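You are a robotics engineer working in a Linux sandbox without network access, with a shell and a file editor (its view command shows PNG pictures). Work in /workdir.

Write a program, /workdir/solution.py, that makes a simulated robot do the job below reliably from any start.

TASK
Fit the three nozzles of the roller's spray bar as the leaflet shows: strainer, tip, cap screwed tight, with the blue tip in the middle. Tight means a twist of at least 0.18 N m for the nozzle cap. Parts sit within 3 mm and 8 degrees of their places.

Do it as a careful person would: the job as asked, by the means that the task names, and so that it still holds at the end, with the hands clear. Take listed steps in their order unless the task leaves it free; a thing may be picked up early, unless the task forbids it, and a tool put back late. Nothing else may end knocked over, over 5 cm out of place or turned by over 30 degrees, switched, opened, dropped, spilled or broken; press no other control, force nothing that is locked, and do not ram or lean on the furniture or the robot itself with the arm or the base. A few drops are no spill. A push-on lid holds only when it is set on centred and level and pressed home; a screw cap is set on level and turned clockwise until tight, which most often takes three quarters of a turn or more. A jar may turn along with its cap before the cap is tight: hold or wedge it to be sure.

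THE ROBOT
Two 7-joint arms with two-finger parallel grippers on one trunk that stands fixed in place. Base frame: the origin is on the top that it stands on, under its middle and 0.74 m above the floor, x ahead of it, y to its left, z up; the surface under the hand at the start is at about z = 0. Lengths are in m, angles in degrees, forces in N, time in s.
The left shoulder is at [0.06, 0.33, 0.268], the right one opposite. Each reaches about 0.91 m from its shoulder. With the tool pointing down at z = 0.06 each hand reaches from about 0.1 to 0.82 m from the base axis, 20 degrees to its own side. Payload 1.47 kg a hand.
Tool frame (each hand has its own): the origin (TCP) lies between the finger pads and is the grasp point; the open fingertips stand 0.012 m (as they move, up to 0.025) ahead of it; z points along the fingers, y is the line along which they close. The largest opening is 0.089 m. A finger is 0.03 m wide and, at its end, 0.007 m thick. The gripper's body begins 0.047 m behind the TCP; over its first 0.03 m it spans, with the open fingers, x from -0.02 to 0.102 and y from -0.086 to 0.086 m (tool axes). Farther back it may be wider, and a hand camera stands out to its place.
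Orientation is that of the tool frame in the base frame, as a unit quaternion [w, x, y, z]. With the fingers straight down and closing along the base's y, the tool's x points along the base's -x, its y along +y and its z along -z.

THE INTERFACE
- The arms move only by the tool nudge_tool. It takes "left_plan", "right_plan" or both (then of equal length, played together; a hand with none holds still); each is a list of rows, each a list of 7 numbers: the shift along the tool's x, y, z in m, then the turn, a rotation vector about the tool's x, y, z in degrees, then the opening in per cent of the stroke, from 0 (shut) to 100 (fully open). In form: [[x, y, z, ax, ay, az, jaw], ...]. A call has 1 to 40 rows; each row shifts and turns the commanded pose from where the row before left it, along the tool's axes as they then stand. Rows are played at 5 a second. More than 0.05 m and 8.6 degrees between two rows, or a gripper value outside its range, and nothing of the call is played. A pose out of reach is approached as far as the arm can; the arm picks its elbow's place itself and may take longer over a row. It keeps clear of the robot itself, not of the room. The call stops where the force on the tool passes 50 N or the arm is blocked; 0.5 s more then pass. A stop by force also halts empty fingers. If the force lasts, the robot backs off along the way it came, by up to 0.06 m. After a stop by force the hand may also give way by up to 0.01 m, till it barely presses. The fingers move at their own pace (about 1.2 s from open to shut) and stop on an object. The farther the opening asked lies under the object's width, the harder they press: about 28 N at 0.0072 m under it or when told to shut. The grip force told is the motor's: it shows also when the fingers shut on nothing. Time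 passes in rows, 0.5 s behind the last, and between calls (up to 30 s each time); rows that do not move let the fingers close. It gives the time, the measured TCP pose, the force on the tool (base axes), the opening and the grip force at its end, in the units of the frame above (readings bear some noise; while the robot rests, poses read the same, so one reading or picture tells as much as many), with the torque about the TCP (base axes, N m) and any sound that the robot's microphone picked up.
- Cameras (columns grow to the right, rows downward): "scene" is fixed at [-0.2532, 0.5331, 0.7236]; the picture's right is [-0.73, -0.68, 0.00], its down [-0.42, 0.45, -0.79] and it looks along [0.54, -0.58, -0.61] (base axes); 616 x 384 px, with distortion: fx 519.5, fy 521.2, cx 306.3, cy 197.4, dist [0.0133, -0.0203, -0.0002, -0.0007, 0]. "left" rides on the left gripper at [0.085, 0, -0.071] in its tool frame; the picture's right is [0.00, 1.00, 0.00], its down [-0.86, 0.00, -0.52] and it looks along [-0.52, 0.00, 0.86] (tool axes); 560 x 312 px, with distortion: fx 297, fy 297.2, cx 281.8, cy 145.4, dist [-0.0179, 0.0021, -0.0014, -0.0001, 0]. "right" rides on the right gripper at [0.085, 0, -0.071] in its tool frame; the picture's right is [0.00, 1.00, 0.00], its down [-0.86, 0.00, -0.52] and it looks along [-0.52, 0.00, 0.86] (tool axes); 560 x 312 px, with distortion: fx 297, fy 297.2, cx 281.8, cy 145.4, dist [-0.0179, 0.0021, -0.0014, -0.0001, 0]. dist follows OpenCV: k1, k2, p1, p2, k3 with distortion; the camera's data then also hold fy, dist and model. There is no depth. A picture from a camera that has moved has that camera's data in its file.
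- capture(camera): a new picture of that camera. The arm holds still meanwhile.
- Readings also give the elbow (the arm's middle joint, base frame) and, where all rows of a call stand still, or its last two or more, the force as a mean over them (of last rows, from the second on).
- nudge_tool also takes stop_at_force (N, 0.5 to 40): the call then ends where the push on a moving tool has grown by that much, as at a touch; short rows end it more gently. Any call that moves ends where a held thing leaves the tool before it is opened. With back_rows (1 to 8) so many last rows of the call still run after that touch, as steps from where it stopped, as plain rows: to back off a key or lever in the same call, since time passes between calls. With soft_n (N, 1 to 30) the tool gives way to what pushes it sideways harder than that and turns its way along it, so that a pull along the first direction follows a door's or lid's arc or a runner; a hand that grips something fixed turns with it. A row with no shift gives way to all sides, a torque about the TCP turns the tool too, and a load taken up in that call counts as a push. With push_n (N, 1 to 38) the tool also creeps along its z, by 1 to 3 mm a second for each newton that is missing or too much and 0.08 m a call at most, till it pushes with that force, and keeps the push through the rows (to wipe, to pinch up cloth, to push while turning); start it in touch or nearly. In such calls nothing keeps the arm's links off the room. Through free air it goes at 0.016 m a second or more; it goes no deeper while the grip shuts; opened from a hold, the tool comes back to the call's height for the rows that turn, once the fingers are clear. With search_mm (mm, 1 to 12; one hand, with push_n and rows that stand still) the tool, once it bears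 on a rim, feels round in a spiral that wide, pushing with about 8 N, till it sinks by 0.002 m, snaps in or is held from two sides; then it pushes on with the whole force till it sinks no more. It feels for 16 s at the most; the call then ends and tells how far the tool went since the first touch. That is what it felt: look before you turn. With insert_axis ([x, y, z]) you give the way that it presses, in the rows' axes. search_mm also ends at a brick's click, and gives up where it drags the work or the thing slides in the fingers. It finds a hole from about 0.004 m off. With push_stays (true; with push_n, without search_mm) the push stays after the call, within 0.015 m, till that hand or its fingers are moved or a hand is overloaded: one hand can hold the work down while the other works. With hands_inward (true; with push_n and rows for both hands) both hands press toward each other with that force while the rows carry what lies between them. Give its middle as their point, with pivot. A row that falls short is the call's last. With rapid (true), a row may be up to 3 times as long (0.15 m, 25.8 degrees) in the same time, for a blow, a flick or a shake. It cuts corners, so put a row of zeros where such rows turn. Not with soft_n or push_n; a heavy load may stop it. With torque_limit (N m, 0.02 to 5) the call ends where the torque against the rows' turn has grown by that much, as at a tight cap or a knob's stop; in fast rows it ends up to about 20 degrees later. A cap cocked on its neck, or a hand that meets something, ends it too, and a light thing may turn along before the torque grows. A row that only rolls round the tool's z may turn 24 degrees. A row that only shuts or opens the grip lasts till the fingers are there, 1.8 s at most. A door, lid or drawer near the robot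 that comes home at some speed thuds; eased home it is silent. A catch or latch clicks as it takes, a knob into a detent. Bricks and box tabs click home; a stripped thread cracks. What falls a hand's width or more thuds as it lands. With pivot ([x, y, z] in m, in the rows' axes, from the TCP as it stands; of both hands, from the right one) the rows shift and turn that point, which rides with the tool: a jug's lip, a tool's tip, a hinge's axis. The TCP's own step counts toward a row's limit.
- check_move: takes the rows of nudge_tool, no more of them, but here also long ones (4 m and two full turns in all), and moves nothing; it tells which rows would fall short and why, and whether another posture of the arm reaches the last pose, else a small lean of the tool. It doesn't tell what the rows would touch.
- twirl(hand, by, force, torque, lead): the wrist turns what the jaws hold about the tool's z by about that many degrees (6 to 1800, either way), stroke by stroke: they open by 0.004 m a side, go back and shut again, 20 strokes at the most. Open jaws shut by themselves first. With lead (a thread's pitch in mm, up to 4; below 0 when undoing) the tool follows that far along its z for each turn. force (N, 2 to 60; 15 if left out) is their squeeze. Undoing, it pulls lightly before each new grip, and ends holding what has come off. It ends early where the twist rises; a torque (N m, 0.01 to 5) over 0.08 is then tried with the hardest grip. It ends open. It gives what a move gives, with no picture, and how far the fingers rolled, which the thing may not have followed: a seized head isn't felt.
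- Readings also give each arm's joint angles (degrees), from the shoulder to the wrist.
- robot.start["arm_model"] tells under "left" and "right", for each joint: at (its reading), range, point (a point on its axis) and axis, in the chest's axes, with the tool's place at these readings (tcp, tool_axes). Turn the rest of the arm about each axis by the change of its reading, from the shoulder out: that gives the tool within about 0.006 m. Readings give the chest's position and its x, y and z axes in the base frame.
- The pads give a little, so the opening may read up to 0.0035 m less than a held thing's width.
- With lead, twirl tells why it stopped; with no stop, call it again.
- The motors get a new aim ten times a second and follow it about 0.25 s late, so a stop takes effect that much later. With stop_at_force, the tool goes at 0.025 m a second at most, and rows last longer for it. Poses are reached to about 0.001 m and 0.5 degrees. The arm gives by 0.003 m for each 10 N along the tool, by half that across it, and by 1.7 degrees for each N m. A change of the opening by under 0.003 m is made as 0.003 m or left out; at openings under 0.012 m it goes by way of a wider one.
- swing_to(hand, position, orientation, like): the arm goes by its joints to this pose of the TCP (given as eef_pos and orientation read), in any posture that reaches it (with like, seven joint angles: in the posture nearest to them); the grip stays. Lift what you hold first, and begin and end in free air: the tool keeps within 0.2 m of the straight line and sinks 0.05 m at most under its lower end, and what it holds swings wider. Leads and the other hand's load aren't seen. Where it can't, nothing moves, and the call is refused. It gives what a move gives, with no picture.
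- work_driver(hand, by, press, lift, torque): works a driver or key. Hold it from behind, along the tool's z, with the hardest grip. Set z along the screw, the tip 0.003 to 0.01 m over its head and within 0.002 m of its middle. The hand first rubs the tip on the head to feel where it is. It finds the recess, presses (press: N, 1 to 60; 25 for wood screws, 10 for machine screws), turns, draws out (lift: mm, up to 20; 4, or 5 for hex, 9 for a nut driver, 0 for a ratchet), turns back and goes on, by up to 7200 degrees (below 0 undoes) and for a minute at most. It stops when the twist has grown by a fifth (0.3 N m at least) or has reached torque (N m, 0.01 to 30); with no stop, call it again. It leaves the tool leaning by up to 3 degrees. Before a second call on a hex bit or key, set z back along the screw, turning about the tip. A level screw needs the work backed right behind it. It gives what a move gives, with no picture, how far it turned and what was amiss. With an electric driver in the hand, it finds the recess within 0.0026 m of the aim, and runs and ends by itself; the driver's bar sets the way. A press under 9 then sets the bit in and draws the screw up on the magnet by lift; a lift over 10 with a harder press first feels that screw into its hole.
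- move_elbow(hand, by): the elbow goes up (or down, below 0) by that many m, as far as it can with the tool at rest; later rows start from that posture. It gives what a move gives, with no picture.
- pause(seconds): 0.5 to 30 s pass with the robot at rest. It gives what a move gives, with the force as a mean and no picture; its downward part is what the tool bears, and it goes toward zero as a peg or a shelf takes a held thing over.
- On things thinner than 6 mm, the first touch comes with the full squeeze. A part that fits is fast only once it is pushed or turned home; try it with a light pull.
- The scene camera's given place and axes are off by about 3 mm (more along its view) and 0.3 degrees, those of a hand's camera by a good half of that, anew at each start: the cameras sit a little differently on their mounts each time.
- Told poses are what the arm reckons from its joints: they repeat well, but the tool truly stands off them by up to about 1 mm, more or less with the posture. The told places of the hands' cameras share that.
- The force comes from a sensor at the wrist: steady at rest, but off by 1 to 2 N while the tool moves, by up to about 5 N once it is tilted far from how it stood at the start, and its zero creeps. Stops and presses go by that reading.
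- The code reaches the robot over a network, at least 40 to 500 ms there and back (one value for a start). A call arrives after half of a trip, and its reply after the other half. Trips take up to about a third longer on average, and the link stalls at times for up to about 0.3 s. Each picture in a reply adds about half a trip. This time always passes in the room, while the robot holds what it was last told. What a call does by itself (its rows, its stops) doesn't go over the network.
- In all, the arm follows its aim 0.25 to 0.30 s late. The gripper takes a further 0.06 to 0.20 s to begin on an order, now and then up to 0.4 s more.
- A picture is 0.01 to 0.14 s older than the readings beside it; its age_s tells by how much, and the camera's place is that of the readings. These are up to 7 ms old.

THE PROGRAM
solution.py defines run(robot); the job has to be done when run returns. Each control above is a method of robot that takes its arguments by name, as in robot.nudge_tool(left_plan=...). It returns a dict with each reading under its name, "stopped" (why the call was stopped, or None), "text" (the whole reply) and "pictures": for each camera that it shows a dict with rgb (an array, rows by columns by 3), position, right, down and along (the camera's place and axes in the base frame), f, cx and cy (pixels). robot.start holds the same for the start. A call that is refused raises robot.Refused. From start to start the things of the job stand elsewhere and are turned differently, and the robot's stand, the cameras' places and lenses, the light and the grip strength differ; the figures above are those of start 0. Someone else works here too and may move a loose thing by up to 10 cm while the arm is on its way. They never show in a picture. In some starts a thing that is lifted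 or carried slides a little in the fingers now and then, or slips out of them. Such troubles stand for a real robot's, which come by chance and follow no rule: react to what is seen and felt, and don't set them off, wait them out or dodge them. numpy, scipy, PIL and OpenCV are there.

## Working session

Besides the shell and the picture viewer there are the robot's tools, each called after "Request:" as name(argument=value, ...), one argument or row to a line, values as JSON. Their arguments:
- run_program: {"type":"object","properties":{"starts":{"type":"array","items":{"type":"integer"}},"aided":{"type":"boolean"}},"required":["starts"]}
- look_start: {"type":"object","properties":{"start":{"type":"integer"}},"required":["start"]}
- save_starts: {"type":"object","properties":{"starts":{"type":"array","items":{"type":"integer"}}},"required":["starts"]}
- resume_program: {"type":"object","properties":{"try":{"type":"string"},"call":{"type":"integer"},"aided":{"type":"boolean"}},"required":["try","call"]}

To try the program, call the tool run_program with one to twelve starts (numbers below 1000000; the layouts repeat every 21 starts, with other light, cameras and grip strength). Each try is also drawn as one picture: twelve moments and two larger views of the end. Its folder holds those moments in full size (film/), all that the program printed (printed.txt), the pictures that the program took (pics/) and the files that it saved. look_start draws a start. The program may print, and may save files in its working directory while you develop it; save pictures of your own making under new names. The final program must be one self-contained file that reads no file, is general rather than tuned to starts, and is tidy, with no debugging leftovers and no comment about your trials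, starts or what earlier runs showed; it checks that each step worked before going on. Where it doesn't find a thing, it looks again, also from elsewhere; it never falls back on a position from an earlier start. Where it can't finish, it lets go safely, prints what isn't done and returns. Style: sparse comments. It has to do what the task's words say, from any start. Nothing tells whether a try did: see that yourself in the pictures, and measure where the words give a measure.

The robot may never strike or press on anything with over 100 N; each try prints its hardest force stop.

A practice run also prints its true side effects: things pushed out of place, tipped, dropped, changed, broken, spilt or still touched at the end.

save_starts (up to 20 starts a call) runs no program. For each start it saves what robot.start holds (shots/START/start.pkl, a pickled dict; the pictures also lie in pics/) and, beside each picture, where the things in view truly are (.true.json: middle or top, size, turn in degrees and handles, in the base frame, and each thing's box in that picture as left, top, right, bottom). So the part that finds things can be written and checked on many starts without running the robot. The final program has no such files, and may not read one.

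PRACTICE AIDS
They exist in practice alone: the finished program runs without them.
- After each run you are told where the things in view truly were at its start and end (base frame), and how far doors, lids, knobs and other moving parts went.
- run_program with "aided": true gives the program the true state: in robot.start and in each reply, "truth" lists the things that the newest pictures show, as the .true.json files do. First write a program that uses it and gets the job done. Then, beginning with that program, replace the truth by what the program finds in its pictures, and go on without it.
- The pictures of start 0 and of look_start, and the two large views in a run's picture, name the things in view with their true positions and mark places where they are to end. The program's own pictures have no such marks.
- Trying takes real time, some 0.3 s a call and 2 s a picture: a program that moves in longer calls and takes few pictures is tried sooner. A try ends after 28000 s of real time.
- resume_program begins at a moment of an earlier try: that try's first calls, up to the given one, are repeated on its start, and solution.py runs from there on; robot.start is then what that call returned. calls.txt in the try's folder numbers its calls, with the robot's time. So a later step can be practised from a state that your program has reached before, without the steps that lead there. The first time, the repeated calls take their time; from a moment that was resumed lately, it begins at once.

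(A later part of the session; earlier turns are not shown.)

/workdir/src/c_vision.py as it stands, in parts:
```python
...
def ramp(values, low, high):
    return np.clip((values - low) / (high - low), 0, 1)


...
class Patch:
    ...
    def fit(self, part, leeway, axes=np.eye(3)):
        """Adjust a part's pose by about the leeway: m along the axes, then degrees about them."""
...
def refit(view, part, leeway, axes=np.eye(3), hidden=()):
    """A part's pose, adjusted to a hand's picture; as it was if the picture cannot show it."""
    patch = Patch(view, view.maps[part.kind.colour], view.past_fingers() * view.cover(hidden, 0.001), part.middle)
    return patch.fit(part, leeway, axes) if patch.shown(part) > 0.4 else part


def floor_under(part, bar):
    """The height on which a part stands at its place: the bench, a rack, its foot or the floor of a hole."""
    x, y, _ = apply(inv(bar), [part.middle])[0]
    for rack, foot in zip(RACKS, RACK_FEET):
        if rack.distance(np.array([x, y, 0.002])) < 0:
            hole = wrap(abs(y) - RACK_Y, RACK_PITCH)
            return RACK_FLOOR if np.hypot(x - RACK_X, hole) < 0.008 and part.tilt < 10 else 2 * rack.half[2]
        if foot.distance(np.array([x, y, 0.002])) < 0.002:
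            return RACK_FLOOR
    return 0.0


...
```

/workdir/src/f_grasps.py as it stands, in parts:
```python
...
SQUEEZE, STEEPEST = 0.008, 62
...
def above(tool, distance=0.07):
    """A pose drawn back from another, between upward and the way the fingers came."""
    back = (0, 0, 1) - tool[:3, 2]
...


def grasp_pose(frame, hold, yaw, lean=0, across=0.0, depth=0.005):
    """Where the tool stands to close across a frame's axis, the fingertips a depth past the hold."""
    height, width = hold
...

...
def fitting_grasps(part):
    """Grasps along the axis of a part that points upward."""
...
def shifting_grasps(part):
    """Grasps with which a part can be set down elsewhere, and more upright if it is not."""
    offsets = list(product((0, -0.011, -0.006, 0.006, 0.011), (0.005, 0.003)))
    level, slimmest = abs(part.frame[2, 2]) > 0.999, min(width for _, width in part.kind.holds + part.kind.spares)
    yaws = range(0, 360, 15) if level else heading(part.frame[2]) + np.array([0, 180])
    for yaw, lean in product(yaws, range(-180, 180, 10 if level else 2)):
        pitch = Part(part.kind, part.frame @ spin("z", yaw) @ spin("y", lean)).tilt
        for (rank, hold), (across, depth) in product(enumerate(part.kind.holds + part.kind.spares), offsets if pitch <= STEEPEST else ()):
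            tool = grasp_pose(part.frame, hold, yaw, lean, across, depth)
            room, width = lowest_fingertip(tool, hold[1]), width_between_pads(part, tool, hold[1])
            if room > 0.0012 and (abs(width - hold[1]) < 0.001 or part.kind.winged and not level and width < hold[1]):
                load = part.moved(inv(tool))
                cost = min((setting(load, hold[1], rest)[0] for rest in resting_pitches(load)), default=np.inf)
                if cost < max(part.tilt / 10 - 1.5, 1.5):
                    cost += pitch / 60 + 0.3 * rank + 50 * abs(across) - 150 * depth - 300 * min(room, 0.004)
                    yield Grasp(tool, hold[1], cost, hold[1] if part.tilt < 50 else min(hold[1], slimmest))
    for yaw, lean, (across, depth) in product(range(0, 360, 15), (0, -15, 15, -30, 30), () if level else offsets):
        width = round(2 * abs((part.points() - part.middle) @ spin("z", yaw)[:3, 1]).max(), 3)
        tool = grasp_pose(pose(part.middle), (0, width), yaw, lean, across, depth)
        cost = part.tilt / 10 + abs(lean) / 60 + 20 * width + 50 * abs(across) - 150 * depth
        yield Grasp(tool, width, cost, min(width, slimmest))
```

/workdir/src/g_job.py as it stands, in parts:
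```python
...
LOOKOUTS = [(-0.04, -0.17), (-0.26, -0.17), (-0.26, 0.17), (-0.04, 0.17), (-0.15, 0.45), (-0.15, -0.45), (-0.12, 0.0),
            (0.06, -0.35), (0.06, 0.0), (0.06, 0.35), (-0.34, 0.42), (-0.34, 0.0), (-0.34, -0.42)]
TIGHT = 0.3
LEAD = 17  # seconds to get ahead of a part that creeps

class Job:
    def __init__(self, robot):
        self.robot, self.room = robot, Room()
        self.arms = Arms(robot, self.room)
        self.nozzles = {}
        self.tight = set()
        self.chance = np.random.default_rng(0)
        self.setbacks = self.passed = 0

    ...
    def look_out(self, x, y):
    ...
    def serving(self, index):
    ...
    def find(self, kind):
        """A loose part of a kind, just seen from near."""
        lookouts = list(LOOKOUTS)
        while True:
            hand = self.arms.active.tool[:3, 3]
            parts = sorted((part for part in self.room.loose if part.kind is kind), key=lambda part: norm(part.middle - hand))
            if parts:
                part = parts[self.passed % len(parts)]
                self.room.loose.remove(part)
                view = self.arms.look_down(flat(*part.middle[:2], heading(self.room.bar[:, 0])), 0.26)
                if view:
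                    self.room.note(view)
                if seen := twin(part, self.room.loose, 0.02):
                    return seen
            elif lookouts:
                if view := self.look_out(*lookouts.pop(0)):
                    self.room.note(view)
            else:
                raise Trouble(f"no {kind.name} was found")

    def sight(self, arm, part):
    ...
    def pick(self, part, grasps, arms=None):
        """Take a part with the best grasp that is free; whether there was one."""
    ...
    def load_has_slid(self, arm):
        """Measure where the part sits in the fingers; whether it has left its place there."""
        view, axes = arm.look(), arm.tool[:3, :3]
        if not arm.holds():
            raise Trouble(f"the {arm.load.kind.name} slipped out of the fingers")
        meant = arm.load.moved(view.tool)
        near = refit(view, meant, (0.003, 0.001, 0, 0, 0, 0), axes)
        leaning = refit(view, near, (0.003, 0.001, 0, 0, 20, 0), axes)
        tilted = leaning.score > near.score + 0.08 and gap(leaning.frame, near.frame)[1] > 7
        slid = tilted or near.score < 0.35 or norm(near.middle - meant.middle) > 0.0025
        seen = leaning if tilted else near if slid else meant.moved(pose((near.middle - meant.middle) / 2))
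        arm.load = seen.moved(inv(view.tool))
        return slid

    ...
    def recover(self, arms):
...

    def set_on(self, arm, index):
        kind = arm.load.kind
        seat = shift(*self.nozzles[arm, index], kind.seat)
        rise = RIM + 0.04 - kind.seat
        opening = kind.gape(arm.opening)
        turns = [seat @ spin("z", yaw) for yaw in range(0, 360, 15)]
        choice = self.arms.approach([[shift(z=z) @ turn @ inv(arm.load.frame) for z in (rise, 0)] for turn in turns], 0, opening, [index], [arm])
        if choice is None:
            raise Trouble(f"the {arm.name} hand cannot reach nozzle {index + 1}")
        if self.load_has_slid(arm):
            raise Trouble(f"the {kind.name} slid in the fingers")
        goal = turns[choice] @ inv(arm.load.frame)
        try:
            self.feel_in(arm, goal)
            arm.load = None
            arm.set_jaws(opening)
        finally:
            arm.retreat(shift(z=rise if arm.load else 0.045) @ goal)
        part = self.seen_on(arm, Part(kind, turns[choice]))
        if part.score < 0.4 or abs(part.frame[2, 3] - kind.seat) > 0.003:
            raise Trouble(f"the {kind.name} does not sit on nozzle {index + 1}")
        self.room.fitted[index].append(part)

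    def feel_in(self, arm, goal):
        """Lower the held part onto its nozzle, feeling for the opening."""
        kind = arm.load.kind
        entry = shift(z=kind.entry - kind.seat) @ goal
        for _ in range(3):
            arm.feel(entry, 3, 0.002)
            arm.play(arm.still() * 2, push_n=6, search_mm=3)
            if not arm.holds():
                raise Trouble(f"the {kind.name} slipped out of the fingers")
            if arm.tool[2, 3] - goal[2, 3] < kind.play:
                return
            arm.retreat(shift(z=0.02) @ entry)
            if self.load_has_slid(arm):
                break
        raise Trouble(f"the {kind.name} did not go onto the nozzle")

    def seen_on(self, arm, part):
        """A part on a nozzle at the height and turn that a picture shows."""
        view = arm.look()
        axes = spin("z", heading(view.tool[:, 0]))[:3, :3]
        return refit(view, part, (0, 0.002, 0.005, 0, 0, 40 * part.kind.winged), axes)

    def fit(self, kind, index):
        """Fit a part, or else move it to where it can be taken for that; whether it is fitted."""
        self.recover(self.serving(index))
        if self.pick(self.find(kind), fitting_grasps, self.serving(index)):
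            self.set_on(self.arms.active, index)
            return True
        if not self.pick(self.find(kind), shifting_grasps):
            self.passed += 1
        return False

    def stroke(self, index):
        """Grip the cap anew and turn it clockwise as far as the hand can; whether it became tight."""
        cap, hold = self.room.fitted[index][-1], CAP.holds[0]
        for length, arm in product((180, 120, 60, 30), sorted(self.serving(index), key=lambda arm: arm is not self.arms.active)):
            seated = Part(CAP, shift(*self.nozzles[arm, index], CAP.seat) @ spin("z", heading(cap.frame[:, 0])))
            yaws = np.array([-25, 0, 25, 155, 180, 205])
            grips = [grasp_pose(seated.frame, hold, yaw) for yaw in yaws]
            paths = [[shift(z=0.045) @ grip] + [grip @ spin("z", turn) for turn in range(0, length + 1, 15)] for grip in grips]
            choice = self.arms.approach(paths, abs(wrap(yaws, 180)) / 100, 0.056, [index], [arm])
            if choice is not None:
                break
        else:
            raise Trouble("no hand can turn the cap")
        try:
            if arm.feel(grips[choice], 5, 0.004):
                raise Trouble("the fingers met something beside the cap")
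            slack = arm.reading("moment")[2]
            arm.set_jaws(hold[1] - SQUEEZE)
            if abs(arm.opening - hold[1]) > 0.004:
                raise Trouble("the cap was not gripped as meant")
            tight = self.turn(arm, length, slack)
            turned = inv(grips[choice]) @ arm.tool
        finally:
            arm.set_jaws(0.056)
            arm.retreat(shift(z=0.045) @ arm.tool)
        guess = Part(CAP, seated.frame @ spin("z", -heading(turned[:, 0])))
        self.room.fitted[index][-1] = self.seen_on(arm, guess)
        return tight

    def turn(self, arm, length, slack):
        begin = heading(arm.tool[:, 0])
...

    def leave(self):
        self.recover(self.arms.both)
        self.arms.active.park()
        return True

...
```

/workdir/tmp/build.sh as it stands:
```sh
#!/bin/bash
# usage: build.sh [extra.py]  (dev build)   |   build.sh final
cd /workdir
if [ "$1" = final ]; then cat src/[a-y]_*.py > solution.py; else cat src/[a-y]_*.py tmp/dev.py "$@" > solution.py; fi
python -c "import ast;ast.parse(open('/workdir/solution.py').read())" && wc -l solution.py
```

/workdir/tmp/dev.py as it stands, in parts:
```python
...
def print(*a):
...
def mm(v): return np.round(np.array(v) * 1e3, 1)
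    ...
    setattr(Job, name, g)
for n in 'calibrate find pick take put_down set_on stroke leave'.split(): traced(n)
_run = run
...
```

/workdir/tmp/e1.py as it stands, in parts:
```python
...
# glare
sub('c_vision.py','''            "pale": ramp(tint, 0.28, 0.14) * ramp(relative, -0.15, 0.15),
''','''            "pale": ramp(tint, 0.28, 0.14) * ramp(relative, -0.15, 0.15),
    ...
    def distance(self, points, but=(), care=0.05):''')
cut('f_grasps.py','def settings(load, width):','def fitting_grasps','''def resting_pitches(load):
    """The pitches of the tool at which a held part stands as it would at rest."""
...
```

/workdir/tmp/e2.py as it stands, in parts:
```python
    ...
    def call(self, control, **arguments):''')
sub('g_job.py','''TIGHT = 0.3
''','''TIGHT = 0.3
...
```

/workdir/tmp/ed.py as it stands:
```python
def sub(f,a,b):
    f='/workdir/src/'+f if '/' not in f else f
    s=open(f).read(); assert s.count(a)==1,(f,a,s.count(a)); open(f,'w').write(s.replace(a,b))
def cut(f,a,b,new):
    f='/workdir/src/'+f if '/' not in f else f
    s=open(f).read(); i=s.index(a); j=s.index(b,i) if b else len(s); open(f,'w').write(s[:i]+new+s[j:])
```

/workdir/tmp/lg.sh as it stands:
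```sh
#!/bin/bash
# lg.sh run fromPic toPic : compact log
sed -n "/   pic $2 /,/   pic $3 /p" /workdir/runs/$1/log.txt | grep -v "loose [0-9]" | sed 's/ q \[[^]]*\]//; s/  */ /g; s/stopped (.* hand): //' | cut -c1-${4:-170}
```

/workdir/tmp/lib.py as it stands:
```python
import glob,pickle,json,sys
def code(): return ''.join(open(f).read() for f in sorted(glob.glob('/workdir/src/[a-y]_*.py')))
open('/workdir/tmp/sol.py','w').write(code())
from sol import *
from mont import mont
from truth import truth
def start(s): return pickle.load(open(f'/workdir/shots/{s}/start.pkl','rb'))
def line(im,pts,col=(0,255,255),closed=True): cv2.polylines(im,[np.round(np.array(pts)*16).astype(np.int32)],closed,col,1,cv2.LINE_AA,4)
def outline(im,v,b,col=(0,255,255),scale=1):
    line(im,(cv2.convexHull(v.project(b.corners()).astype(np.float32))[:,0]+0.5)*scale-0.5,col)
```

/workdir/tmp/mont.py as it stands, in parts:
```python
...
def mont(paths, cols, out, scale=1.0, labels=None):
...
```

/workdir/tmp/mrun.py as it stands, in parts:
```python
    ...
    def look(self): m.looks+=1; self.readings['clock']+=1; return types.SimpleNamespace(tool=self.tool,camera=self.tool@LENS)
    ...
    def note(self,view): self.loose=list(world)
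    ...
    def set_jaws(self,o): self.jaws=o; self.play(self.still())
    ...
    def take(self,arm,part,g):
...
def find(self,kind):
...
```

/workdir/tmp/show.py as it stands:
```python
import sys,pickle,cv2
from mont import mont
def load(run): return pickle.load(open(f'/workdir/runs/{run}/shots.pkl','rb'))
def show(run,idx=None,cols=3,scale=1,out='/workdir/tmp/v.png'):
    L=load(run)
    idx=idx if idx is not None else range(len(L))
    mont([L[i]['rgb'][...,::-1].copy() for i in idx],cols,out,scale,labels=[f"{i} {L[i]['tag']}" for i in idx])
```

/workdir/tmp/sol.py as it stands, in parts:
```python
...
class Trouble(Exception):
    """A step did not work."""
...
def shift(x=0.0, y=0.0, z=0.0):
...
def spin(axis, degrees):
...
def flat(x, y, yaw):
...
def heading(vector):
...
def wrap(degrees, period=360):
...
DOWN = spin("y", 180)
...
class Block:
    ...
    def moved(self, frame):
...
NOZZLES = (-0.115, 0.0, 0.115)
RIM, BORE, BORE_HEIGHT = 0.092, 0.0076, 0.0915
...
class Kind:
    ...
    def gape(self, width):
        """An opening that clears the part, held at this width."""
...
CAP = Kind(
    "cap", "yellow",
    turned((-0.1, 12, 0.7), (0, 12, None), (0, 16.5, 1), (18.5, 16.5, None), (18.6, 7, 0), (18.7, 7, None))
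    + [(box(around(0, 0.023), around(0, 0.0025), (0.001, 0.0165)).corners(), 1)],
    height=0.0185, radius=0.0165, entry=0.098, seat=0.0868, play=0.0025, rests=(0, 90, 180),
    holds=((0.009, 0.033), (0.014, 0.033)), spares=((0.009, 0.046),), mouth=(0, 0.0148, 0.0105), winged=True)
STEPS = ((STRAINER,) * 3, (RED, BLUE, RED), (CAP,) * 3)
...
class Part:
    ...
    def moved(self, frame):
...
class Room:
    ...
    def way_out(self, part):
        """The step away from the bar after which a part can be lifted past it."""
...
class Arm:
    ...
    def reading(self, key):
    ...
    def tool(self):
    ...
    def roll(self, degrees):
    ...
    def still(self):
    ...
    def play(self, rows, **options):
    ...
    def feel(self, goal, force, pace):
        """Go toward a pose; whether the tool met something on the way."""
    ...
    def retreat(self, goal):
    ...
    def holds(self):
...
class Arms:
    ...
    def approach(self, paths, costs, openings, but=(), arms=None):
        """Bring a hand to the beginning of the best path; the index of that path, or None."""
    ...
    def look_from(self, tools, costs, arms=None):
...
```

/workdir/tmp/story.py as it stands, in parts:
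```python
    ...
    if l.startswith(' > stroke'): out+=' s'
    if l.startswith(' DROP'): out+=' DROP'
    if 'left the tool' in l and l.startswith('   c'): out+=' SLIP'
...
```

```bash
cd /workdir/tmp; cp -r ../src ../tmp/src_v4; python - <<'E'
from ed import *
J='g_job.py'
sub(J,'''        self.tight = set()
''','''        self.tight, self.unsure = set(), set()
        self.wound = {}
''')
sub(J,'''TIGHT = 0.3
''','''TIGHT = 0.3  # N m
''')
sub(J,'''            parts = sorted((part for part in self.room.loose if part.kind is kind), key=lambda part: norm(part.middle - hand))
''','''            parts = [part for part in self.room.loose if part.kind is kind]
            parts.sort(key=lambda part: norm(part.middle - hand) + ramp(part.score, 0.75, 0.55))
''')
sub(J,'''            else:
                raise Trouble(f"no {kind.name} was found")''','''            else:
                self.setbacks += 5
                raise Trouble(f"no {kind.name} was found")''')
sub(J,'''            self.room.loose.remove(part)
            aside = self.room.way_out(part)
''','''            if part in self.room.loose:
                self.room.loose.remove(part)
                aside = self.room.way_out(part)
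''')
sub(J,'near.score < 0.35','near.score < 0.25')
cut(J,'    def set_on(self','    def feel_in(','''    def set_on(self, arm, index):
        kind = arm.load.kind
        seat = shift(*self.nozzles[arm, index], kind.seat)
        rise = RIM + 0.04 - kind.seat
        opening = kind.gape(arm.opening)
        turns = [seat @ spin("z", yaw) for yaw in range(0, 360, 15)]
        paths = [[shift(z=z) @ turn @ inv(arm.load.frame) for z in (rise, 0)] for turn in turns]
        self.unsure.add(index)
        choice = self.arms.approach(paths, 0, opening, [index], [arm])
        if choice is None:
            raise Trouble(f"the {arm.name} hand cannot reach nozzle {index + 1}")
        if self.load_has_slid(arm):
            raise Trouble(f"the {kind.name} slid in the fingers")
        goal = turns[choice] @ inv(arm.load.frame)
        self.wound[index] = 0
        try:
            self.feel_in(arm, goal)
            arm.load = None
            arm.set_jaws(opening)
        finally:
            arm.retreat(shift(z=rise if arm.load else 0.045) @ goal)
        part = seen_on(arm.look(), Part(kind, turns[choice]))
        if not sits(part):
            raise Trouble(f"the {kind.name} does not sit on nozzle {index + 1}")
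        self.room.fitted[index].append(part)
        self.unsure.remove(index)

''')
cut(J,'    def seen_on(self','    def leave(self)','''    def fit(self, kind, index):
        """Fit a part, or else move it to where it can be taken for that."""
        if self.pick(self.find(kind), fitting_grasps, self.serving(index)):
            self.set_on(self.arms.active, index)
        elif not self.pick(self.find(kind), shifting_grasps):
            self.passed += 1

    def inspect(self, index):
        """See what a nozzle holds after a setback, and take off a part that does not sit."""
        self.unsure.remove(index)
        tools = [self.room.bar @ shift(0, NOZZLES[index], RIM + 0.06) @ spin("z", yaw) @ DOWN for yaw in range(0, 360, 30)]
        view = self.arms.look_from(tools, self.chance.random(len(tools)), self.serving(index))
        arm, fitted = self.arms.active, self.room.fitted[index]
        for step in STEPS[len(fitted)::-1] if view else ():
            kind = step[index]
            guesses = [Part(kind, flat(*self.nozzles[arm, index], yaw) @ shift(z=kind.seat)) for yaw in (0, 45, 90, 135)]
            part = max((seen_on(view, guess) for guess in guesses), key=lambda part: part.score)
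            del fitted[STEPS.index(step):]
            if sits(part):
                fitted.append(part)
                return
            if part.score > 0.4:
                self.unsure.add(index)
                grasps = list(fitting_grasps(part))
                choice = self.arms.approach([[above(grasp.tool), grasp.tool] for grasp in grasps],
                                            [grasp.cost for grasp in grasps], kind.gape(grasps[0].width), [index], [arm])
                if choice is None:
                    raise Trouble(f"the {kind.name} cannot be taken off nozzle {index + 1}")
                self.take(arm, part, grasps[choice])
                return

    def stroke(self, index):
        """Grip the cap anew and turn it clockwise as far as the hand can."""
        cap, hold = self.room.fitted[index][-1], CAP.holds[0]
        arms = sorted(self.serving(index), key=lambda arm: arm is not self.arms.active)
        yaws = np.array([-25, 0, 25, 155, 180, 205])
        self.unsure.add(index)
        for length, arm in product((180, 120, 60, 30), arms):
            seated = flat(*self.nozzles[arm, index], heading(cap.frame[:, 0])) @ shift(z=CAP.seat)
            grips = [grasp_pose(seated, hold, yaw) for yaw in yaws]
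            paths = [[shift(z=0.045) @ grip] + [grip @ spin("z", turn) for turn in range(0, length + 1, 15)] for grip in grips]
            choice = self.arms.approach(paths, abs(wrap(yaws, 180)) / 100, 0.056, [index], [arm])
            if choice is not None:
                break
        else:
            raise Trouble("no hand can turn the cap")
        try:
            if arm.feel(grips[choice], 5, 0.004):
                raise Trouble("the fingers met something beside the cap")
            slack = arm.reading("moment")[2]
            arm.set_jaws(hold[1] - SQUEEZE)
            if abs(arm.opening - hold[1]) > 0.004:
                raise Trouble("the cap was not gripped as meant")
            turned, tight = self.turn(arm, length, slack)
            if tight and self.wound.get(index, 0) + turned < 270:
                arm.play(arm.roll(-6) * int(turned // 6) + arm.still(), push_n=3)
                raise Trouble("the cap bound before it was screwed down")
        finally:
            arm.set_jaws(0.056)
            arm.retreat(shift(z=0.045) @ arm.tool)
        self.wound[index] = self.wound.get(index, 0) + turned
        cap = seen_on(arm.look(), Part(CAP, seated @ spin("z", -turned)))
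        if not sits(cap):
            raise Trouble(f"the cap does not sit on nozzle {index + 1}")
        self.room.fitted[index][-1] = cap
        self.unsure.remove(index)
        if tight:
            self.tight.add(index)

    def turn(self, arm, length, slack):
        """Roll the hand clockwise, pressing lightly; how far it went, and whether the cap became tight."""
        begin = heading(arm.tool[:, 0])
        stopped = arm.play(arm.roll(6) * (length // 6), push_n=5, torque_limit=0.15)
        while True:
            turned = (begin - heading(arm.tool[:, 0]) + 30) % 360 - 30
            tight = arm.reading("moment")[2] - slack >= TIGHT
            if tight or not stopped or turned >= length:
                return turned, tight
            arm.play(arm.roll(2.5) + arm.still())

    # -- the whole job

    def stage(self, index):
        """How many parts a nozzle holds, and one more once its cap is tight."""
        return len(self.room.fitted[index]) + (index in self.tight)

    def advance(self, index, goal):
        self.recover(self.serving(index))
        if index in self.unsure:
            self.inspect(index)
        elif self.stage(index) < len(STEPS):
            self.fit(STEPS[self.stage(index)][index], index)
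        else:
            self.stroke(index)
        return self.stage(index) >= goal

    def persist(self, patience, step, *arguments):
        """Repeat a step until it reports success or has failed too often."""
        self.setbacks = self.passed = 0
        for _ in range(5 * patience):
            try:
                if step(*arguments):
                    return True
            except Trouble as trouble:
                print(f"Trying again: {trouble}.")
                self.setbacks += 1
            if self.setbacks + self.passed >= patience:
                break
        return False

    def work(self):
        if self.persist(3, self.survey):
            for goal, index in product((1, 2, 4), range(len(NOZZLES))):
                self.persist(12, self.advance, index, goal)

''')
sub('c_vision.py','''def floor_under(''','''def seen_on(view, part):
    """A part on a nozzle, at the height and turn that a picture shows."""
    return refit(view, part, (0, 0.002, 0.005, 0, 0, 40 * part.kind.winged), spin("z", heading(view.tool[:, 0]))[:3, :3])


def sits(part):
    return part.score > 0.4 and part.frame[2, 3] < part.kind.seat + 0.004


def floor_under(''')
sub('f_grasps.py','(0, -15, 15, -30, 30), ()','range(-60, 61, 15), ()')
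s=open('dev.py').read().replace("put_down set_on stroke","put_down set_on inspect stroke"); open('dev.py','w').write(s)
s=open('story.py').read().replace("    if l.startswith(' DROP')","    if l.startswith(' > inspect'): out+=' INSP'\n    if l.startswith(' DROP')"); open('story.py','w').write(s)
E
grep -n "wound" ../src/g_job.py; cat mrun.py | head -40
```

```text
18:        self.wound = {}
254:        self.wound[index] = 0
337:            if tight and self.wound.get(index, 0) + turned < 270:
343:        self.wound[index] = self.wound.get(index, 0) + turned
from mock import *
import time,types,sys
def go(n,verbose=False,parts=None):
    m=Mock(n); bar,leaf=furniture(n); world=[]
    for t in parts or (truth(n)+[t for t in (truth(n+21) if n+21<40 else []) if not any(norm(np.subtract(t['centre'],o['centre']))<0.01 for o in truth(n))]):
        if t['name'] in KINDS:
            k=KINDS[t['name']]; tilt=min(k.rests,key=lambda r:abs(r-t['tilt']))
            world.append(resting(k,tilt).moved(shift(*t['centre'][:2],round(t['foot_top_z'][0],3)*(tilt==0))@spin('z',t['yaw'])))
    out=[]; ang={}
    def look(self): m.looks+=1; self.readings['clock']+=1; return types.SimpleNamespace(tool=self.tool,camera=self.tool@LENS)
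    def place(self,views): self.room.bar,self.room.leaflet=bar,leaf; return True
    def note(self,view): self.loose=list(world)
    def refit(view,part,*a,**k): return Part(part.kind,part.frame,1.0)
    def set_jaws(self,o): self.jaws=o; self.play(self.still())
    def nudge(**k):
        r=Mock.nudge_tool(m,**k); h='left' if 'left_plan' in k else 'right'
        if r[h+'_gripper_width']<0.039 and abs(r[h+'_gripper_width']-0.032)>0.002: m.r[h+'_gripper_width']+=0.008
        return dict(m.r)
    m.pause=lambda seconds: {'stopped':None}; del m.r['clock']
    m.nudge_tool=nudge
    def take(self,arm,part,g):
        O['take'](self,arm,part,g); world.remove(part); out.append('%s%s(%.0f)'%(arm.name[0].upper(),part.kind.name[0],np.degrees(np.arccos(-g.tool[2,2].clip(-1,1)))))
    def put_down(self,arm,arms):
        O['put_down'](self,arm,arms); p=self.room.loose.pop(); p=p.moved(shift(z=-p.points()[:,2].min())); self.room.loose.append(p); world.append(p); out.append('put%.0f'%world[-1].tilt)
    def turn(self,arm,length,slack):
        O['turn'](self,arm,length,slack); k=tuple(arm.tool[:2,3].round(1)); ang[k]=ang.get(k,0)+length; out.append(arm.name[0]+str(length//30)); return ang[k]>=540
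    def travel(self,p,g=None):
        r=O['travel'](self,p,g)
        if not r: out.append('NOWAY')
        return r
    Arm.look,Job.place_furniture,Room.note,Job.take,Job.put_down,Job.turn,Arm.travel=look,place,note,take,put_down,turn,travel
    sol.refit=refit; sol.find_bore=lambda view,guess: np.array([*guess[:2],BORE_HEIGHT]); sol.print=lambda *a: out.append('['+a[0][:60]+']') if 'was found' not in a[0] else None
    t=time.time(); N=len(world); run(m)
    print(n,'parts',N,'calls',m.n,'looks',m.looks,'%.0fs'%(time.time()-t),' '.join(out)[:330],flush=True)
O=dict(take=Job.take,put_down=Job.put_down,turn=Job.turn,travel=Arm.travel)
_find=Job.find
def find(self,kind):
    if not any(p.kind is kind for p in self.room.loose): raise Trouble('none was found')
    return _find(self,kind)
Job.find=find
```

```bash
cd /workdir/tmp; python - <<'E'
from ed import *
J='g_job.py'
sub(J,'self.wound = {}','self.wound = [0] * len(NOZZLES)')
sub(J,'if tight and self.wound.get(index, 0) + turned < 270:','if tight and self.wound[index] + turned < 270:')
sub(J,'self.wound[index] = self.wound.get(index, 0) + turned','self.wound[index] += turned')
sub('/workdir/tmp/mrun.py',"return ang[k]>=540","return length,ang[k]>=540")
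E
cat > x_insp.py <<'E'

# forced false alarms: nozzle 0: alarm once; nozzle 1: alarm twice (take off); nozzle 2: part let go above the nozzle
_sits = sits
ALARM = {}
CUR = {}
def sits(part):
    key = (part.kind.name[-3:], CUR['i'])
    ALARM[key] = ALARM.get(key, 0) + 1
    print('  sits', key, _sits(part), '%.2f' % part.score, mm(part.frame[2, 3] - part.kind.seat))
    return _sits(part) and ALARM[key] > (1, 2, 0)[CUR['i']]
_advance = Job.advance
def advance(self, index, goal):
    CUR['i'] = index
    return _advance(self, index, goal)
Job.advance = advance
_feel_in = Job.feel_in
LET = set()
def feel_in(self, arm, goal):
    kind = arm.load.kind
    if CUR['i'] == 2 and kind not in LET:
        LET.add(kind)
        arm.feel(shift(z=kind.entry - kind.seat + 0.002) @ goal, 3, 0.002)
        j = arm.jaws; arm.set_jaws(j + 0.02); arm.retreat(shift(z=0.07) @ goal); arm.set_jaws(j); print(' DROP')
        raise Trouble('let go')
    return _feel_in(self, arm, goal)
Job.feel_in = feel_in
E
cat > x_cap.py <<'E'

N = [0]
def set_on(self, arm, index):
    rng = np.random.default_rng(int(abs(self.robot.start['left_eef_pos'][0]) * 1e6) + N[0]); N[0] += 1
    tools = [self.room.bar @ flat(rng.uniform(-0.16, -0.07), rng.uniform(-0.15, 0.15), rng.uniform(0, 360)) @ shift(z=rng.uniform(0.09, 0.12)) @ DOWN @ spin('y', rng.choice([-1, 1]) * rng.uniform(70, 120)) for _ in range(60)]
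    self.arms.approach(np.array(tools)[:, None], 0, arm.opening, arms=[arm])
    j = arm.jaws; arm.set_jaws(j + 0.03); arm.set_jaws(j)
    print(' DROP'); self.recover(self.arms.both); self.done = True
Job.set_on = set_on
_find = Job.find
def find(self, kind):
    if any(p.kind is kind and p.tilt > 5 for p in self.room.loose):
        keep = [p for p in self.room.loose if p.kind is kind and p.tilt <= 5]
        for p in keep: p.score = 0.5
        for p in self.room.loose:
            if p.kind is kind and p.tilt > 5: p.score = 0.9
    return _find(self, kind)
Job.find = find
def work(self):
    self.persist(3, self.survey)
    def step():
        self.done = False; self.recover(self.arms.both); self.fit(CAP, 1); return self.done
    for _ in range(6):
        self.persist(5, step)
        for x, y in LOOKOUTS[:4]:
            if view := self.look_out(x, y): self.room.note(view)
Job.work = work
E
python mrun.py 3 | cut -c1-300; cd ..; tmp/build.sh tmp/x_insp.py
```

```text
3 parts 9 calls 915 looks 170 32s Rs(0) Rs(0) Rs(10) [UNFIT] [UNFIT] [UNFIT] Lr(0) Rr(0) [UNFIT] Rb(0) [UNFIT] [UNFIT] Lc(0) Rc(0) Rc(10) [UNFIT] r6 r6 r6 r6 r6 r6 r6 r6 r6 r6 r6 r6 r6 r6 r6 r6 r6 r6 r6 r6 r6 r6 r6 r6 r6 r6 r6 r6 r6 r6 r6 r6 r6 r6 r6 r6 r6 r6 r6 r6 [UNFIT] r6 r6 r6 r6 r6 r6 r6 r6 r6
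1562 solution.py
```

Request:
run_program(
  starts=[3],
  aided=true,
)

```text
start 3: the program ran to its end; ended at 1608 s after 809 calls; force stops 0; side effects: none; picture: runs/029_start3/film.png
truly, at the start (base frame, m): nozzle strainer middle [0.163, 0.222, 0.016], turned 174.0 degrees; red spray tip middle [0.292, -0.196, 0.011], turned -119.0 degrees; nozzle strainer middle [0.278, 0.123, 0.016], turned -173.0 degrees; blue spray tip middle [0.274, -0.055, 0.011], turned 57.0 degrees; nozzle strainer middle [0.166, -0.068, 0.016], turned 91.0 degrees; red spray tip middle [0.332, -0.424, 0.011], turned 173.0 degrees; nozzle cap middle [0.239, 0.295, 0.009], turned -30.0 degrees; nozzle cap middle [0.104, 0.155, 0.009], turned -54.0 degrees; nozzle cap middle [0.215, -0.156, 0.009], turned -168.0 degrees; spray bar leaflet middle [0.5, -0.002, 0.133], turned -103.0 degrees; hose clips box middle [0.665, 0.37, 0.045], turned -84.0 degrees
truly, at the end (base frame, m): nozzle strainer middle [0.325, 0.011, 0.099], turned 125.0 degrees; red spray tip middle [0.33, -0.215, 0.1], turned -135.0 degrees; blue spray tip middle [0.33, -0.1, 0.099], turned 59.0 degrees; red spray tip middle [0.332, -0.424, 0.011], turned 173.0 degrees; nozzle cap middle [0.33, -0.1, 0.092], turned -142.0 degrees; nozzle cap middle [0.239, -0.123, 0.009], turned -116.0 degrees; nozzle cap middle [0.33, -0.215, 0.092], turned -175.0 degrees
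Trying again: the strainer does not sit on nozzle 1. @20
Trying again: the strainer does not sit on nozzle 2. @25
Trying again: let go. @39
Trying again: the red tip does not sit on nozzle 1. @66
Trying again: the blue tip does not sit on nozzle 2. @71
Trying again: the cap does not sit on nozzle 1. @111
Trying again: the cap does not sit on nozzle 2. @123
Not done: nozzle 3 lacks its strainer, red tip, cap. @167
```

```bash
cd /workdir/tmp; python story.py 029_start3 | cut -c1-220; grep -n "sits\|Trying" ../runs/029_start3/log.txt | sed -n 1,40p | cut -c1-100; ./lg.sh 029_start3 38 41 200
```

```text
@17 R strainer fit [278, 123] t0/0 e1 sc0.81 w20.8 set !strainer does not sit on nozzle 1. INSP
@22 R strainer fit [166, -68] t0/0 e1 sc0.86 w20.8 set !strainer does not sit on nozzle 2. INSP
@25 R strainer fit  w20.8 put INSP
@29 R strainer fit [180, -60] t0/0 e1 sc0.85 w20.8 set
@34 R strainer shift [164, 222] t0/0 e1 sc0.85 w20.8 put
@37 R strainer fit [180, -59] t0/0 e1 sc0.85 w20.8 set DROP !let go. INSP
@63 R red tip fit [292, -196] t0/0 e1 sc0.89 w12.8 set !red tip does not sit on nozzle 1. INSP
@68 R blue tip fit [274, -54] t0/0 e1 sc0.96 w12.8 set !blue tip does not sit on nozzle 2. INSP
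@71 R blue tip fit  w12.8 put INSP
@75 R blue tip fit [242, -60] t0/0 e1 sc0.96 w12.8 set
@108 L cap fit [215, -156] t0/0 e0 sc0.89 w32.8 set !cap does not sit on nozzle 1. INSP s s s s s s s
@120 R cap fit [105, 155] t0/0 e1 sc0.84 w32.8 set !cap does not sit on nozzle 2. INSP
@123 R cap fit  w32.8 put INSP
@128 R cap shift [239, 295] t0/0 e0 sc0.92 w32.8 put
@131 R cap fit [259, -39] t0/0 e1 sc0.93 w32.8 set s s s s s s s !Not done: nozzle 3 lacks its strainer, red t
97:  sits ('ner', 0) True 0.80 -2.0
98:Trying again: the strainer does not sit on nozzle 1.
107:  sits ('ner', 0) True 0.76 1.7
136:  sits ('ner', 1) True 0.84 0.6
137:Trying again: the strainer does not sit on nozzle 2.
146:  sits ('ner', 1) True 0.84 0.6
170:  sits ('ner', 1) False 0.00 -2.7
199:  sits ('ner', 1) True 0.84 1.1
262:Trying again: let go.
271:  sits ('ner', 2) False 0.25 1.8
454:  sits ('tip', 0) True 0.93 -2.0
455:Trying again: the red tip does not sit on nozzle 1.
464:  sits ('tip', 0) True 0.92 -1.0
495:  sits ('tip', 1) True 0.96 -2.5
496:Trying again: the blue tip does not sit on nozzle 2.
505:  sits ('tip', 1) True 0.95 1.2
529:  sits ('tip', 1) False 0.00 -1.8
534:  sits ('ner', 1) True 0.82 1.5
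563:  sits ('tip', 1) True 0.95 -2.8
764:  sits ('cap', 0) True 0.90 0.8
765:Trying again: the cap does not sit on nozzle 1.
774:  sits ('cap', 0) True 0.90 0.3
785:  sits ('cap', 0) True 0.91 0.1
796:  sits ('cap', 0) True 0.91 -0.9
807:  sits ('cap', 0) True 0.89 -1.3
818:  sits ('cap', 0) True 0.89 -2.3
829:  sits ('cap', 0) True 0.88 -3.0
846:  sits ('cap', 0) True 0.87 -3.6
867:  sits ('cap', 0) True 0.75 -4.6
908:  sits ('cap', 1) True 0.91 1.2
909:Trying again: the cap does not sit on nozzle 2.
918:  sits ('cap', 1) True 0.92 0.8
944:  sits ('cap', 1) False 0.00 0.5
949:  sits ('tip', 1) True 0.95 0.4
1012:  sits ('cap', 1) True 0.91 1.0
1023:  sits ('cap', 1) True 0.80 -0.3
1033:  sits ('cap', 1) True 0.79 -1.4
1043:  sits ('cap', 1) True 0.78 -1.8
1053:  sits ('cap', 1) True 0.78 -2.6
1063:  sits ('cap', 1) True 0.75 -3.5
 pic 38 load_has_slid call 202
 refit strainer [329.9 14.7 147.7] tilt 0 yaw -45 sc 0.85 | err(tool) [-0.2 -0.3 0.3] tilt 0 yaw 144.0 moved [ 0.2 -0.5 0. ] 0.0
 refit strainer [329.9 14.8 147.7] tilt 3 yaw -45 sc 0.87 | err(tool) [-0. -0.2 0.3] tilt 0 yaw 144.0 moved [ 0.1 0.1 -0. ] 3.2
 c203 399.8 r nudge 19 3 [330.2 14.5 146.8] yaw 134.7 w 20.8 F [-0.3 0.1 -0.1] Mz 0.0 
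 c204 401.2 r nudge 1 [330.2 14.5 146.9] yaw 134.7 w 32.8 F [-0.1 0.2 -0.1] Mz 0.0 
 c205 402.5 r nudge 3 [330.2 15.8 185. ] yaw 135.3 w 32.8 F [ 0. -0.1 -0.1] Mz -0.01 
 c206 403.9 r nudge 1 [330.7 15.6 184.6] yaw 135.2 w 12.8 F [ 0.1 0. -0.3] Mz -0.01 
 DROP
 c207 404.9 r nudge 1 [330.5 14.5 182.3] yaw 134.7 w 12.8 F [ 0. 0. -0.4] Mz 0.0 
Trying again: let go.
 > inspect 2
 c208 407.1 r nudge 1 [330.5 14.6 182.8] yaw 134.7 w 88.8 F [-0.2 0.1 -0.4] Mz -0.01 
 c209 408.4 r swing [330.7 14.9 151.6] yaw 119.8 w 88.8 F [ 0.2 -0.1 0. ] Mz 0.0 
 pic 39 look_from call 211
 refit strainer [331.5 15.7 81.8] tilt 0 yaw -0 sc 0.25 | err(tool) [ 0.8 8. 17.2] tilt 82 yaw 125.0 moved [-0. 1.5 -1.8] 0.0
 refit strainer [331.5 15.7 81.8] tilt 0 yaw 45 sc 0.25 | err(tool) [ 0.8 8. 17.2] tilt 82 yaw 125.0 moved [-0. 1.5 -1.8] 0.0
 refit strainer [331.5 15.7 81.8] tilt 0 yaw 90 sc 0.25 | err(tool) [ 0.8 8. 17.2] tilt 82 yaw 125.0 moved [-0. 1.5 -1.8] 0.0
 refit strainer [331.5 15.7 81.8] tilt 0 yaw 135 sc 0.25 | err(tool) [ 0.8 8. 17.2] tilt 82 yaw 125.0 moved [-0. 1.5 -1.8] 0.0
 sits ('ner', 2) False 0.25 1.8
 > find strainer
 c212 414.7 r swing [273.3 15.2 148.8] yaw 0.0 w 88.8 F [-0.1 0.1 -0.7] Mz 0.0 
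 pic 40 look_from call 214
 + pic 40 strainer [330.2 -3.4 15.7] tilt 180 yaw 180 sc 0.63 | err(tool) [-48.7 14.3 67.8] tilt 82 yaw 125.0 det 1136
 > pick strainer fitting_grasps 
 > find strainer
 c215 418.1 r swing [272.4 -3.7 148.9] yaw 0.0 w 88.8 F [-0.4 0.1 -0.7] Mz -0.02 
 pic 41 look_from call 217
```

```bash
cd /workdir/tmp; python - <<'E'
from view import *
L=load('029_start3'); mont([L[k]['rgb'][...,::-1] for k in (38,39,40)],3,'/workdir/tmp/v.png',labels=['38','39','40'])
E
```

```text
(no output)
```

View /workdir/tmp/v.png

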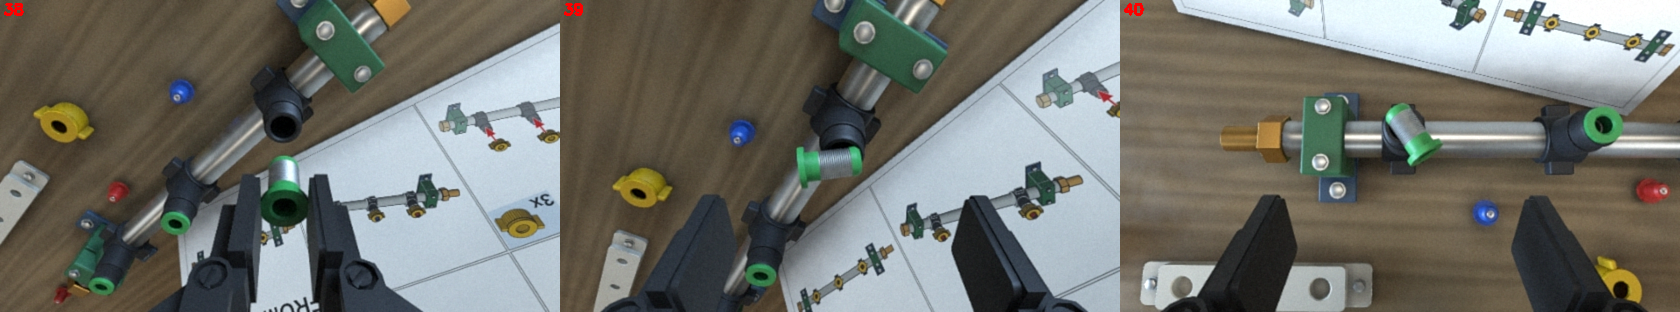

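```bash
cd /workdir/tmp; python - <<'E'
from ed import *
J='g_job.py'
cut(J,'    def inspect(self','    def stroke(','''    def find_on(self, kind, index):
        """The part of a kind that best explains a new picture of a nozzle."""
        top = self.room.bar @ shift(0, NOZZLES[index], RIM + 0.06)
        tools = [top @ spin("z", yaw) @ DOWN for yaw in range(0, 360, 30)]
        view = self.arms.look_from(tools, self.chance.random(len(tools)), self.serving(index))
        if view is None:
            raise Trouble(f"nozzle {index + 1} cannot be seen")
        seats = [flat(*self.nozzles[self.arms.active, index], yaw) @ shift(z=kind.seat) for yaw in (0, 45, 90, 135)]
        return max((seen_on(view, Part(kind, seat)) for seat in seats), key=lambda part: part.score)

    def take_off(self, kind, index):
        """Pinch off whatever lies askew on a nozzle in the place of a part."""
        arm, hold = self.arms.active, kind.holds[0]
        part = Part(kind, shift(*self.nozzles[arm, index], kind.seat + 0.005))
        grips = [grasp_pose(part.frame, hold, yaw) for yaw in range(0, 360, 30)]
        choice = self.arms.approach([[above(grip), grip] for grip in grips], 0, 0.064, [index], [arm])
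        if choice is None:
            return
        if not arm.feel(grips[choice], 5, 0.003):
            arm.set_jaws(hold[1] - SQUEEZE)
        if arm.holds():
            arm.load = part.moved(inv(grips[choice]))
        arm.retreat(above(grips[choice]))
        self.recover(self.serving(index))

    def inspect(self, index):
        """Find out what a nozzle holds after a setback."""
        fitted = self.room.fitted[index]
        for step in STEPS[len(fitted)::-1]:
            part = self.find_on(step[index], index)
            del fitted[STEPS.index(step):]
            if sits(part):
                fitted.append(part)
                break
            if not self.wound[index]:
                self.take_off(part.kind, index)
        self.unsure.remove(index)

''')
sub(J,'''            if part in self.room.loose:
                self.room.loose.remove(part)
                aside = self.room.way_out(part)
''','''            self.room.loose.remove(part)
            aside = self.room.way_out(part)
''')
sub('/workdir/tmp/mrun.py',"def refit(view,part,*a,**k): return Part(part.kind,part.frame,1.0)","def refit(view,part,*a,**k): return Part(part.kind,part.frame,1.0)")
E
cd ..; tmp/build.sh tmp/x_insp.py
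```

```text
1575 solution.py
```

Request:
run_program(
  starts=[3,4],
  aided=true,
)

```text
start 3: the program ran to its end; ended at 1585 s after 773 calls; force stops 0; side effects: none; picture: runs/030_start3/film.png
truly, at the start (base frame, m): nozzle strainer middle [0.163, 0.222, 0.016], turned 174.0 degrees; red spray tip middle [0.292, -0.196, 0.011], turned -119.0 degrees; nozzle strainer middle [0.278, 0.123, 0.016], turned -173.0 degrees; blue spray tip middle [0.274, -0.055, 0.011], turned 57.0 degrees; nozzle strainer middle [0.166, -0.068, 0.016], turned 91.0 degrees; red spray tip middle [0.332, -0.424, 0.011], turned 173.0 degrees; nozzle cap middle [0.239, 0.295, 0.009], turned -30.0 degrees; nozzle cap middle [0.104, 0.155, 0.009], turned -54.0 degrees; nozzle cap middle [0.215, -0.156, 0.009], turned -168.0 degrees; spray bar leaflet middle [0.5, -0.002, 0.133], turned -103.0 degrees; hose clips box middle [0.665, 0.37, 0.045], turned -84.0 degrees
truly, at the end (base frame, m): red spray tip middle [0.33, -0.215, 0.1], turned -135.0 degrees; blue spray tip middle [0.33, -0.1, 0.1], turned 56.0 degrees; red spray tip middle [0.33, 0.015, 0.1], turned -52.0 degrees; nozzle cap middle [0.33, 0.015, 0.092], turned -63.0 degrees; nozzle cap middle [0.33, -0.1, 0.092], turned -129.0 degrees; nozzle cap middle [0.33, -0.215, 0.092], turned -180.0 degrees
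Trying again: the strainer does not sit on nozzle 1. @20
Trying again: the strainer does not sit on nozzle 2. @25
Trying again: the strainer did not go onto the nozzle. @34
Trying again: let go. @39
Trying again: the red tip does not sit on nozzle 1. @44
Trying again: the blue tip was not gripped as meant. @47
Trying again: the blue tip does not sit on nozzle 2. @52
Trying again: let go. @62
Trying again: the cap does not sit on nozzle 1. @67
Trying again: the cap does not sit on nozzle 2. @79
Trying again: the cap did not go onto the nozzle. @89
Trying again: let go. @101
All three nozzles are fitted and tight. @109

start 4: the program ran to its end; ended at 1662 s after 818 calls; force stops 0; side effects: none; picture: runs/030_start4/film.png
truly, at the start (base frame, m): nozzle strainer middle [0.124, 0.158, 0.016], turned 27.0 degrees; red spray tip middle [0.153, -0.176, 0.011], turned 11.0 degrees; nozzle strainer middle [0.18, 0.094, 0.016], turned 144.0 degrees; blue spray tip middle [0.101, -0.152, 0.011], turned 103.0 degrees; nozzle strainer middle [0.301, 0.234, 0.016], turned -144.0 degrees; red spray tip middle [0.154, -0.38, 0.011], turned 166.0 degrees; nozzle cap middle [0.099, -0.063, 0.009], turned 79.0 degrees; nozzle cap middle [0.223, 0.019, 0.009], turned -40.0 degrees; nozzle cap middle [0.286, -0.105, 0.009], turned -104.0 degrees; spray bar leaflet middle [0.573, 0.049, 0.133], turned -76.0 degrees; hose clips box middle [0.665, 0.42, 0.045], turned -84.0 degrees
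truly, at the end (base frame, m): red spray tip middle [0.33, -0.166, 0.1], turned 26.0 degrees; blue spray tip middle [0.198, -0.113, 0.011], turned 124.0 degrees; red spray tip middle [0.33, 0.065, 0.1], turned -17.0 degrees; nozzle cap middle [0.33, 0.065, 0.092], turned 112.0 degrees; nozzle cap middle [0.33, -0.165, 0.092], turned -84.0 degrees
Trying again: the strainer does not sit on nozzle 1. @22
Trying again: the strainer does not sit on nozzle 2. @27
Trying again: the strainer did not go onto the nozzle. @32
Trying again: let go. @37
Trying again: the red tip does not sit on nozzle 1. @42
Trying again: the blue tip does not sit on nozzle 2. @47
Trying again: no strainer was found. @69
Trying again: no strainer was found. @85
Trying again: let go. @92
Trying again: the cap does not sit on nozzle 1. @97
Trying again: no strainer was found. @122
Trying again: no strainer was found. @138
Trying again: let go. @141
Not done: nozzle 2 lacks its strainer, blue tip, cap. @148
```

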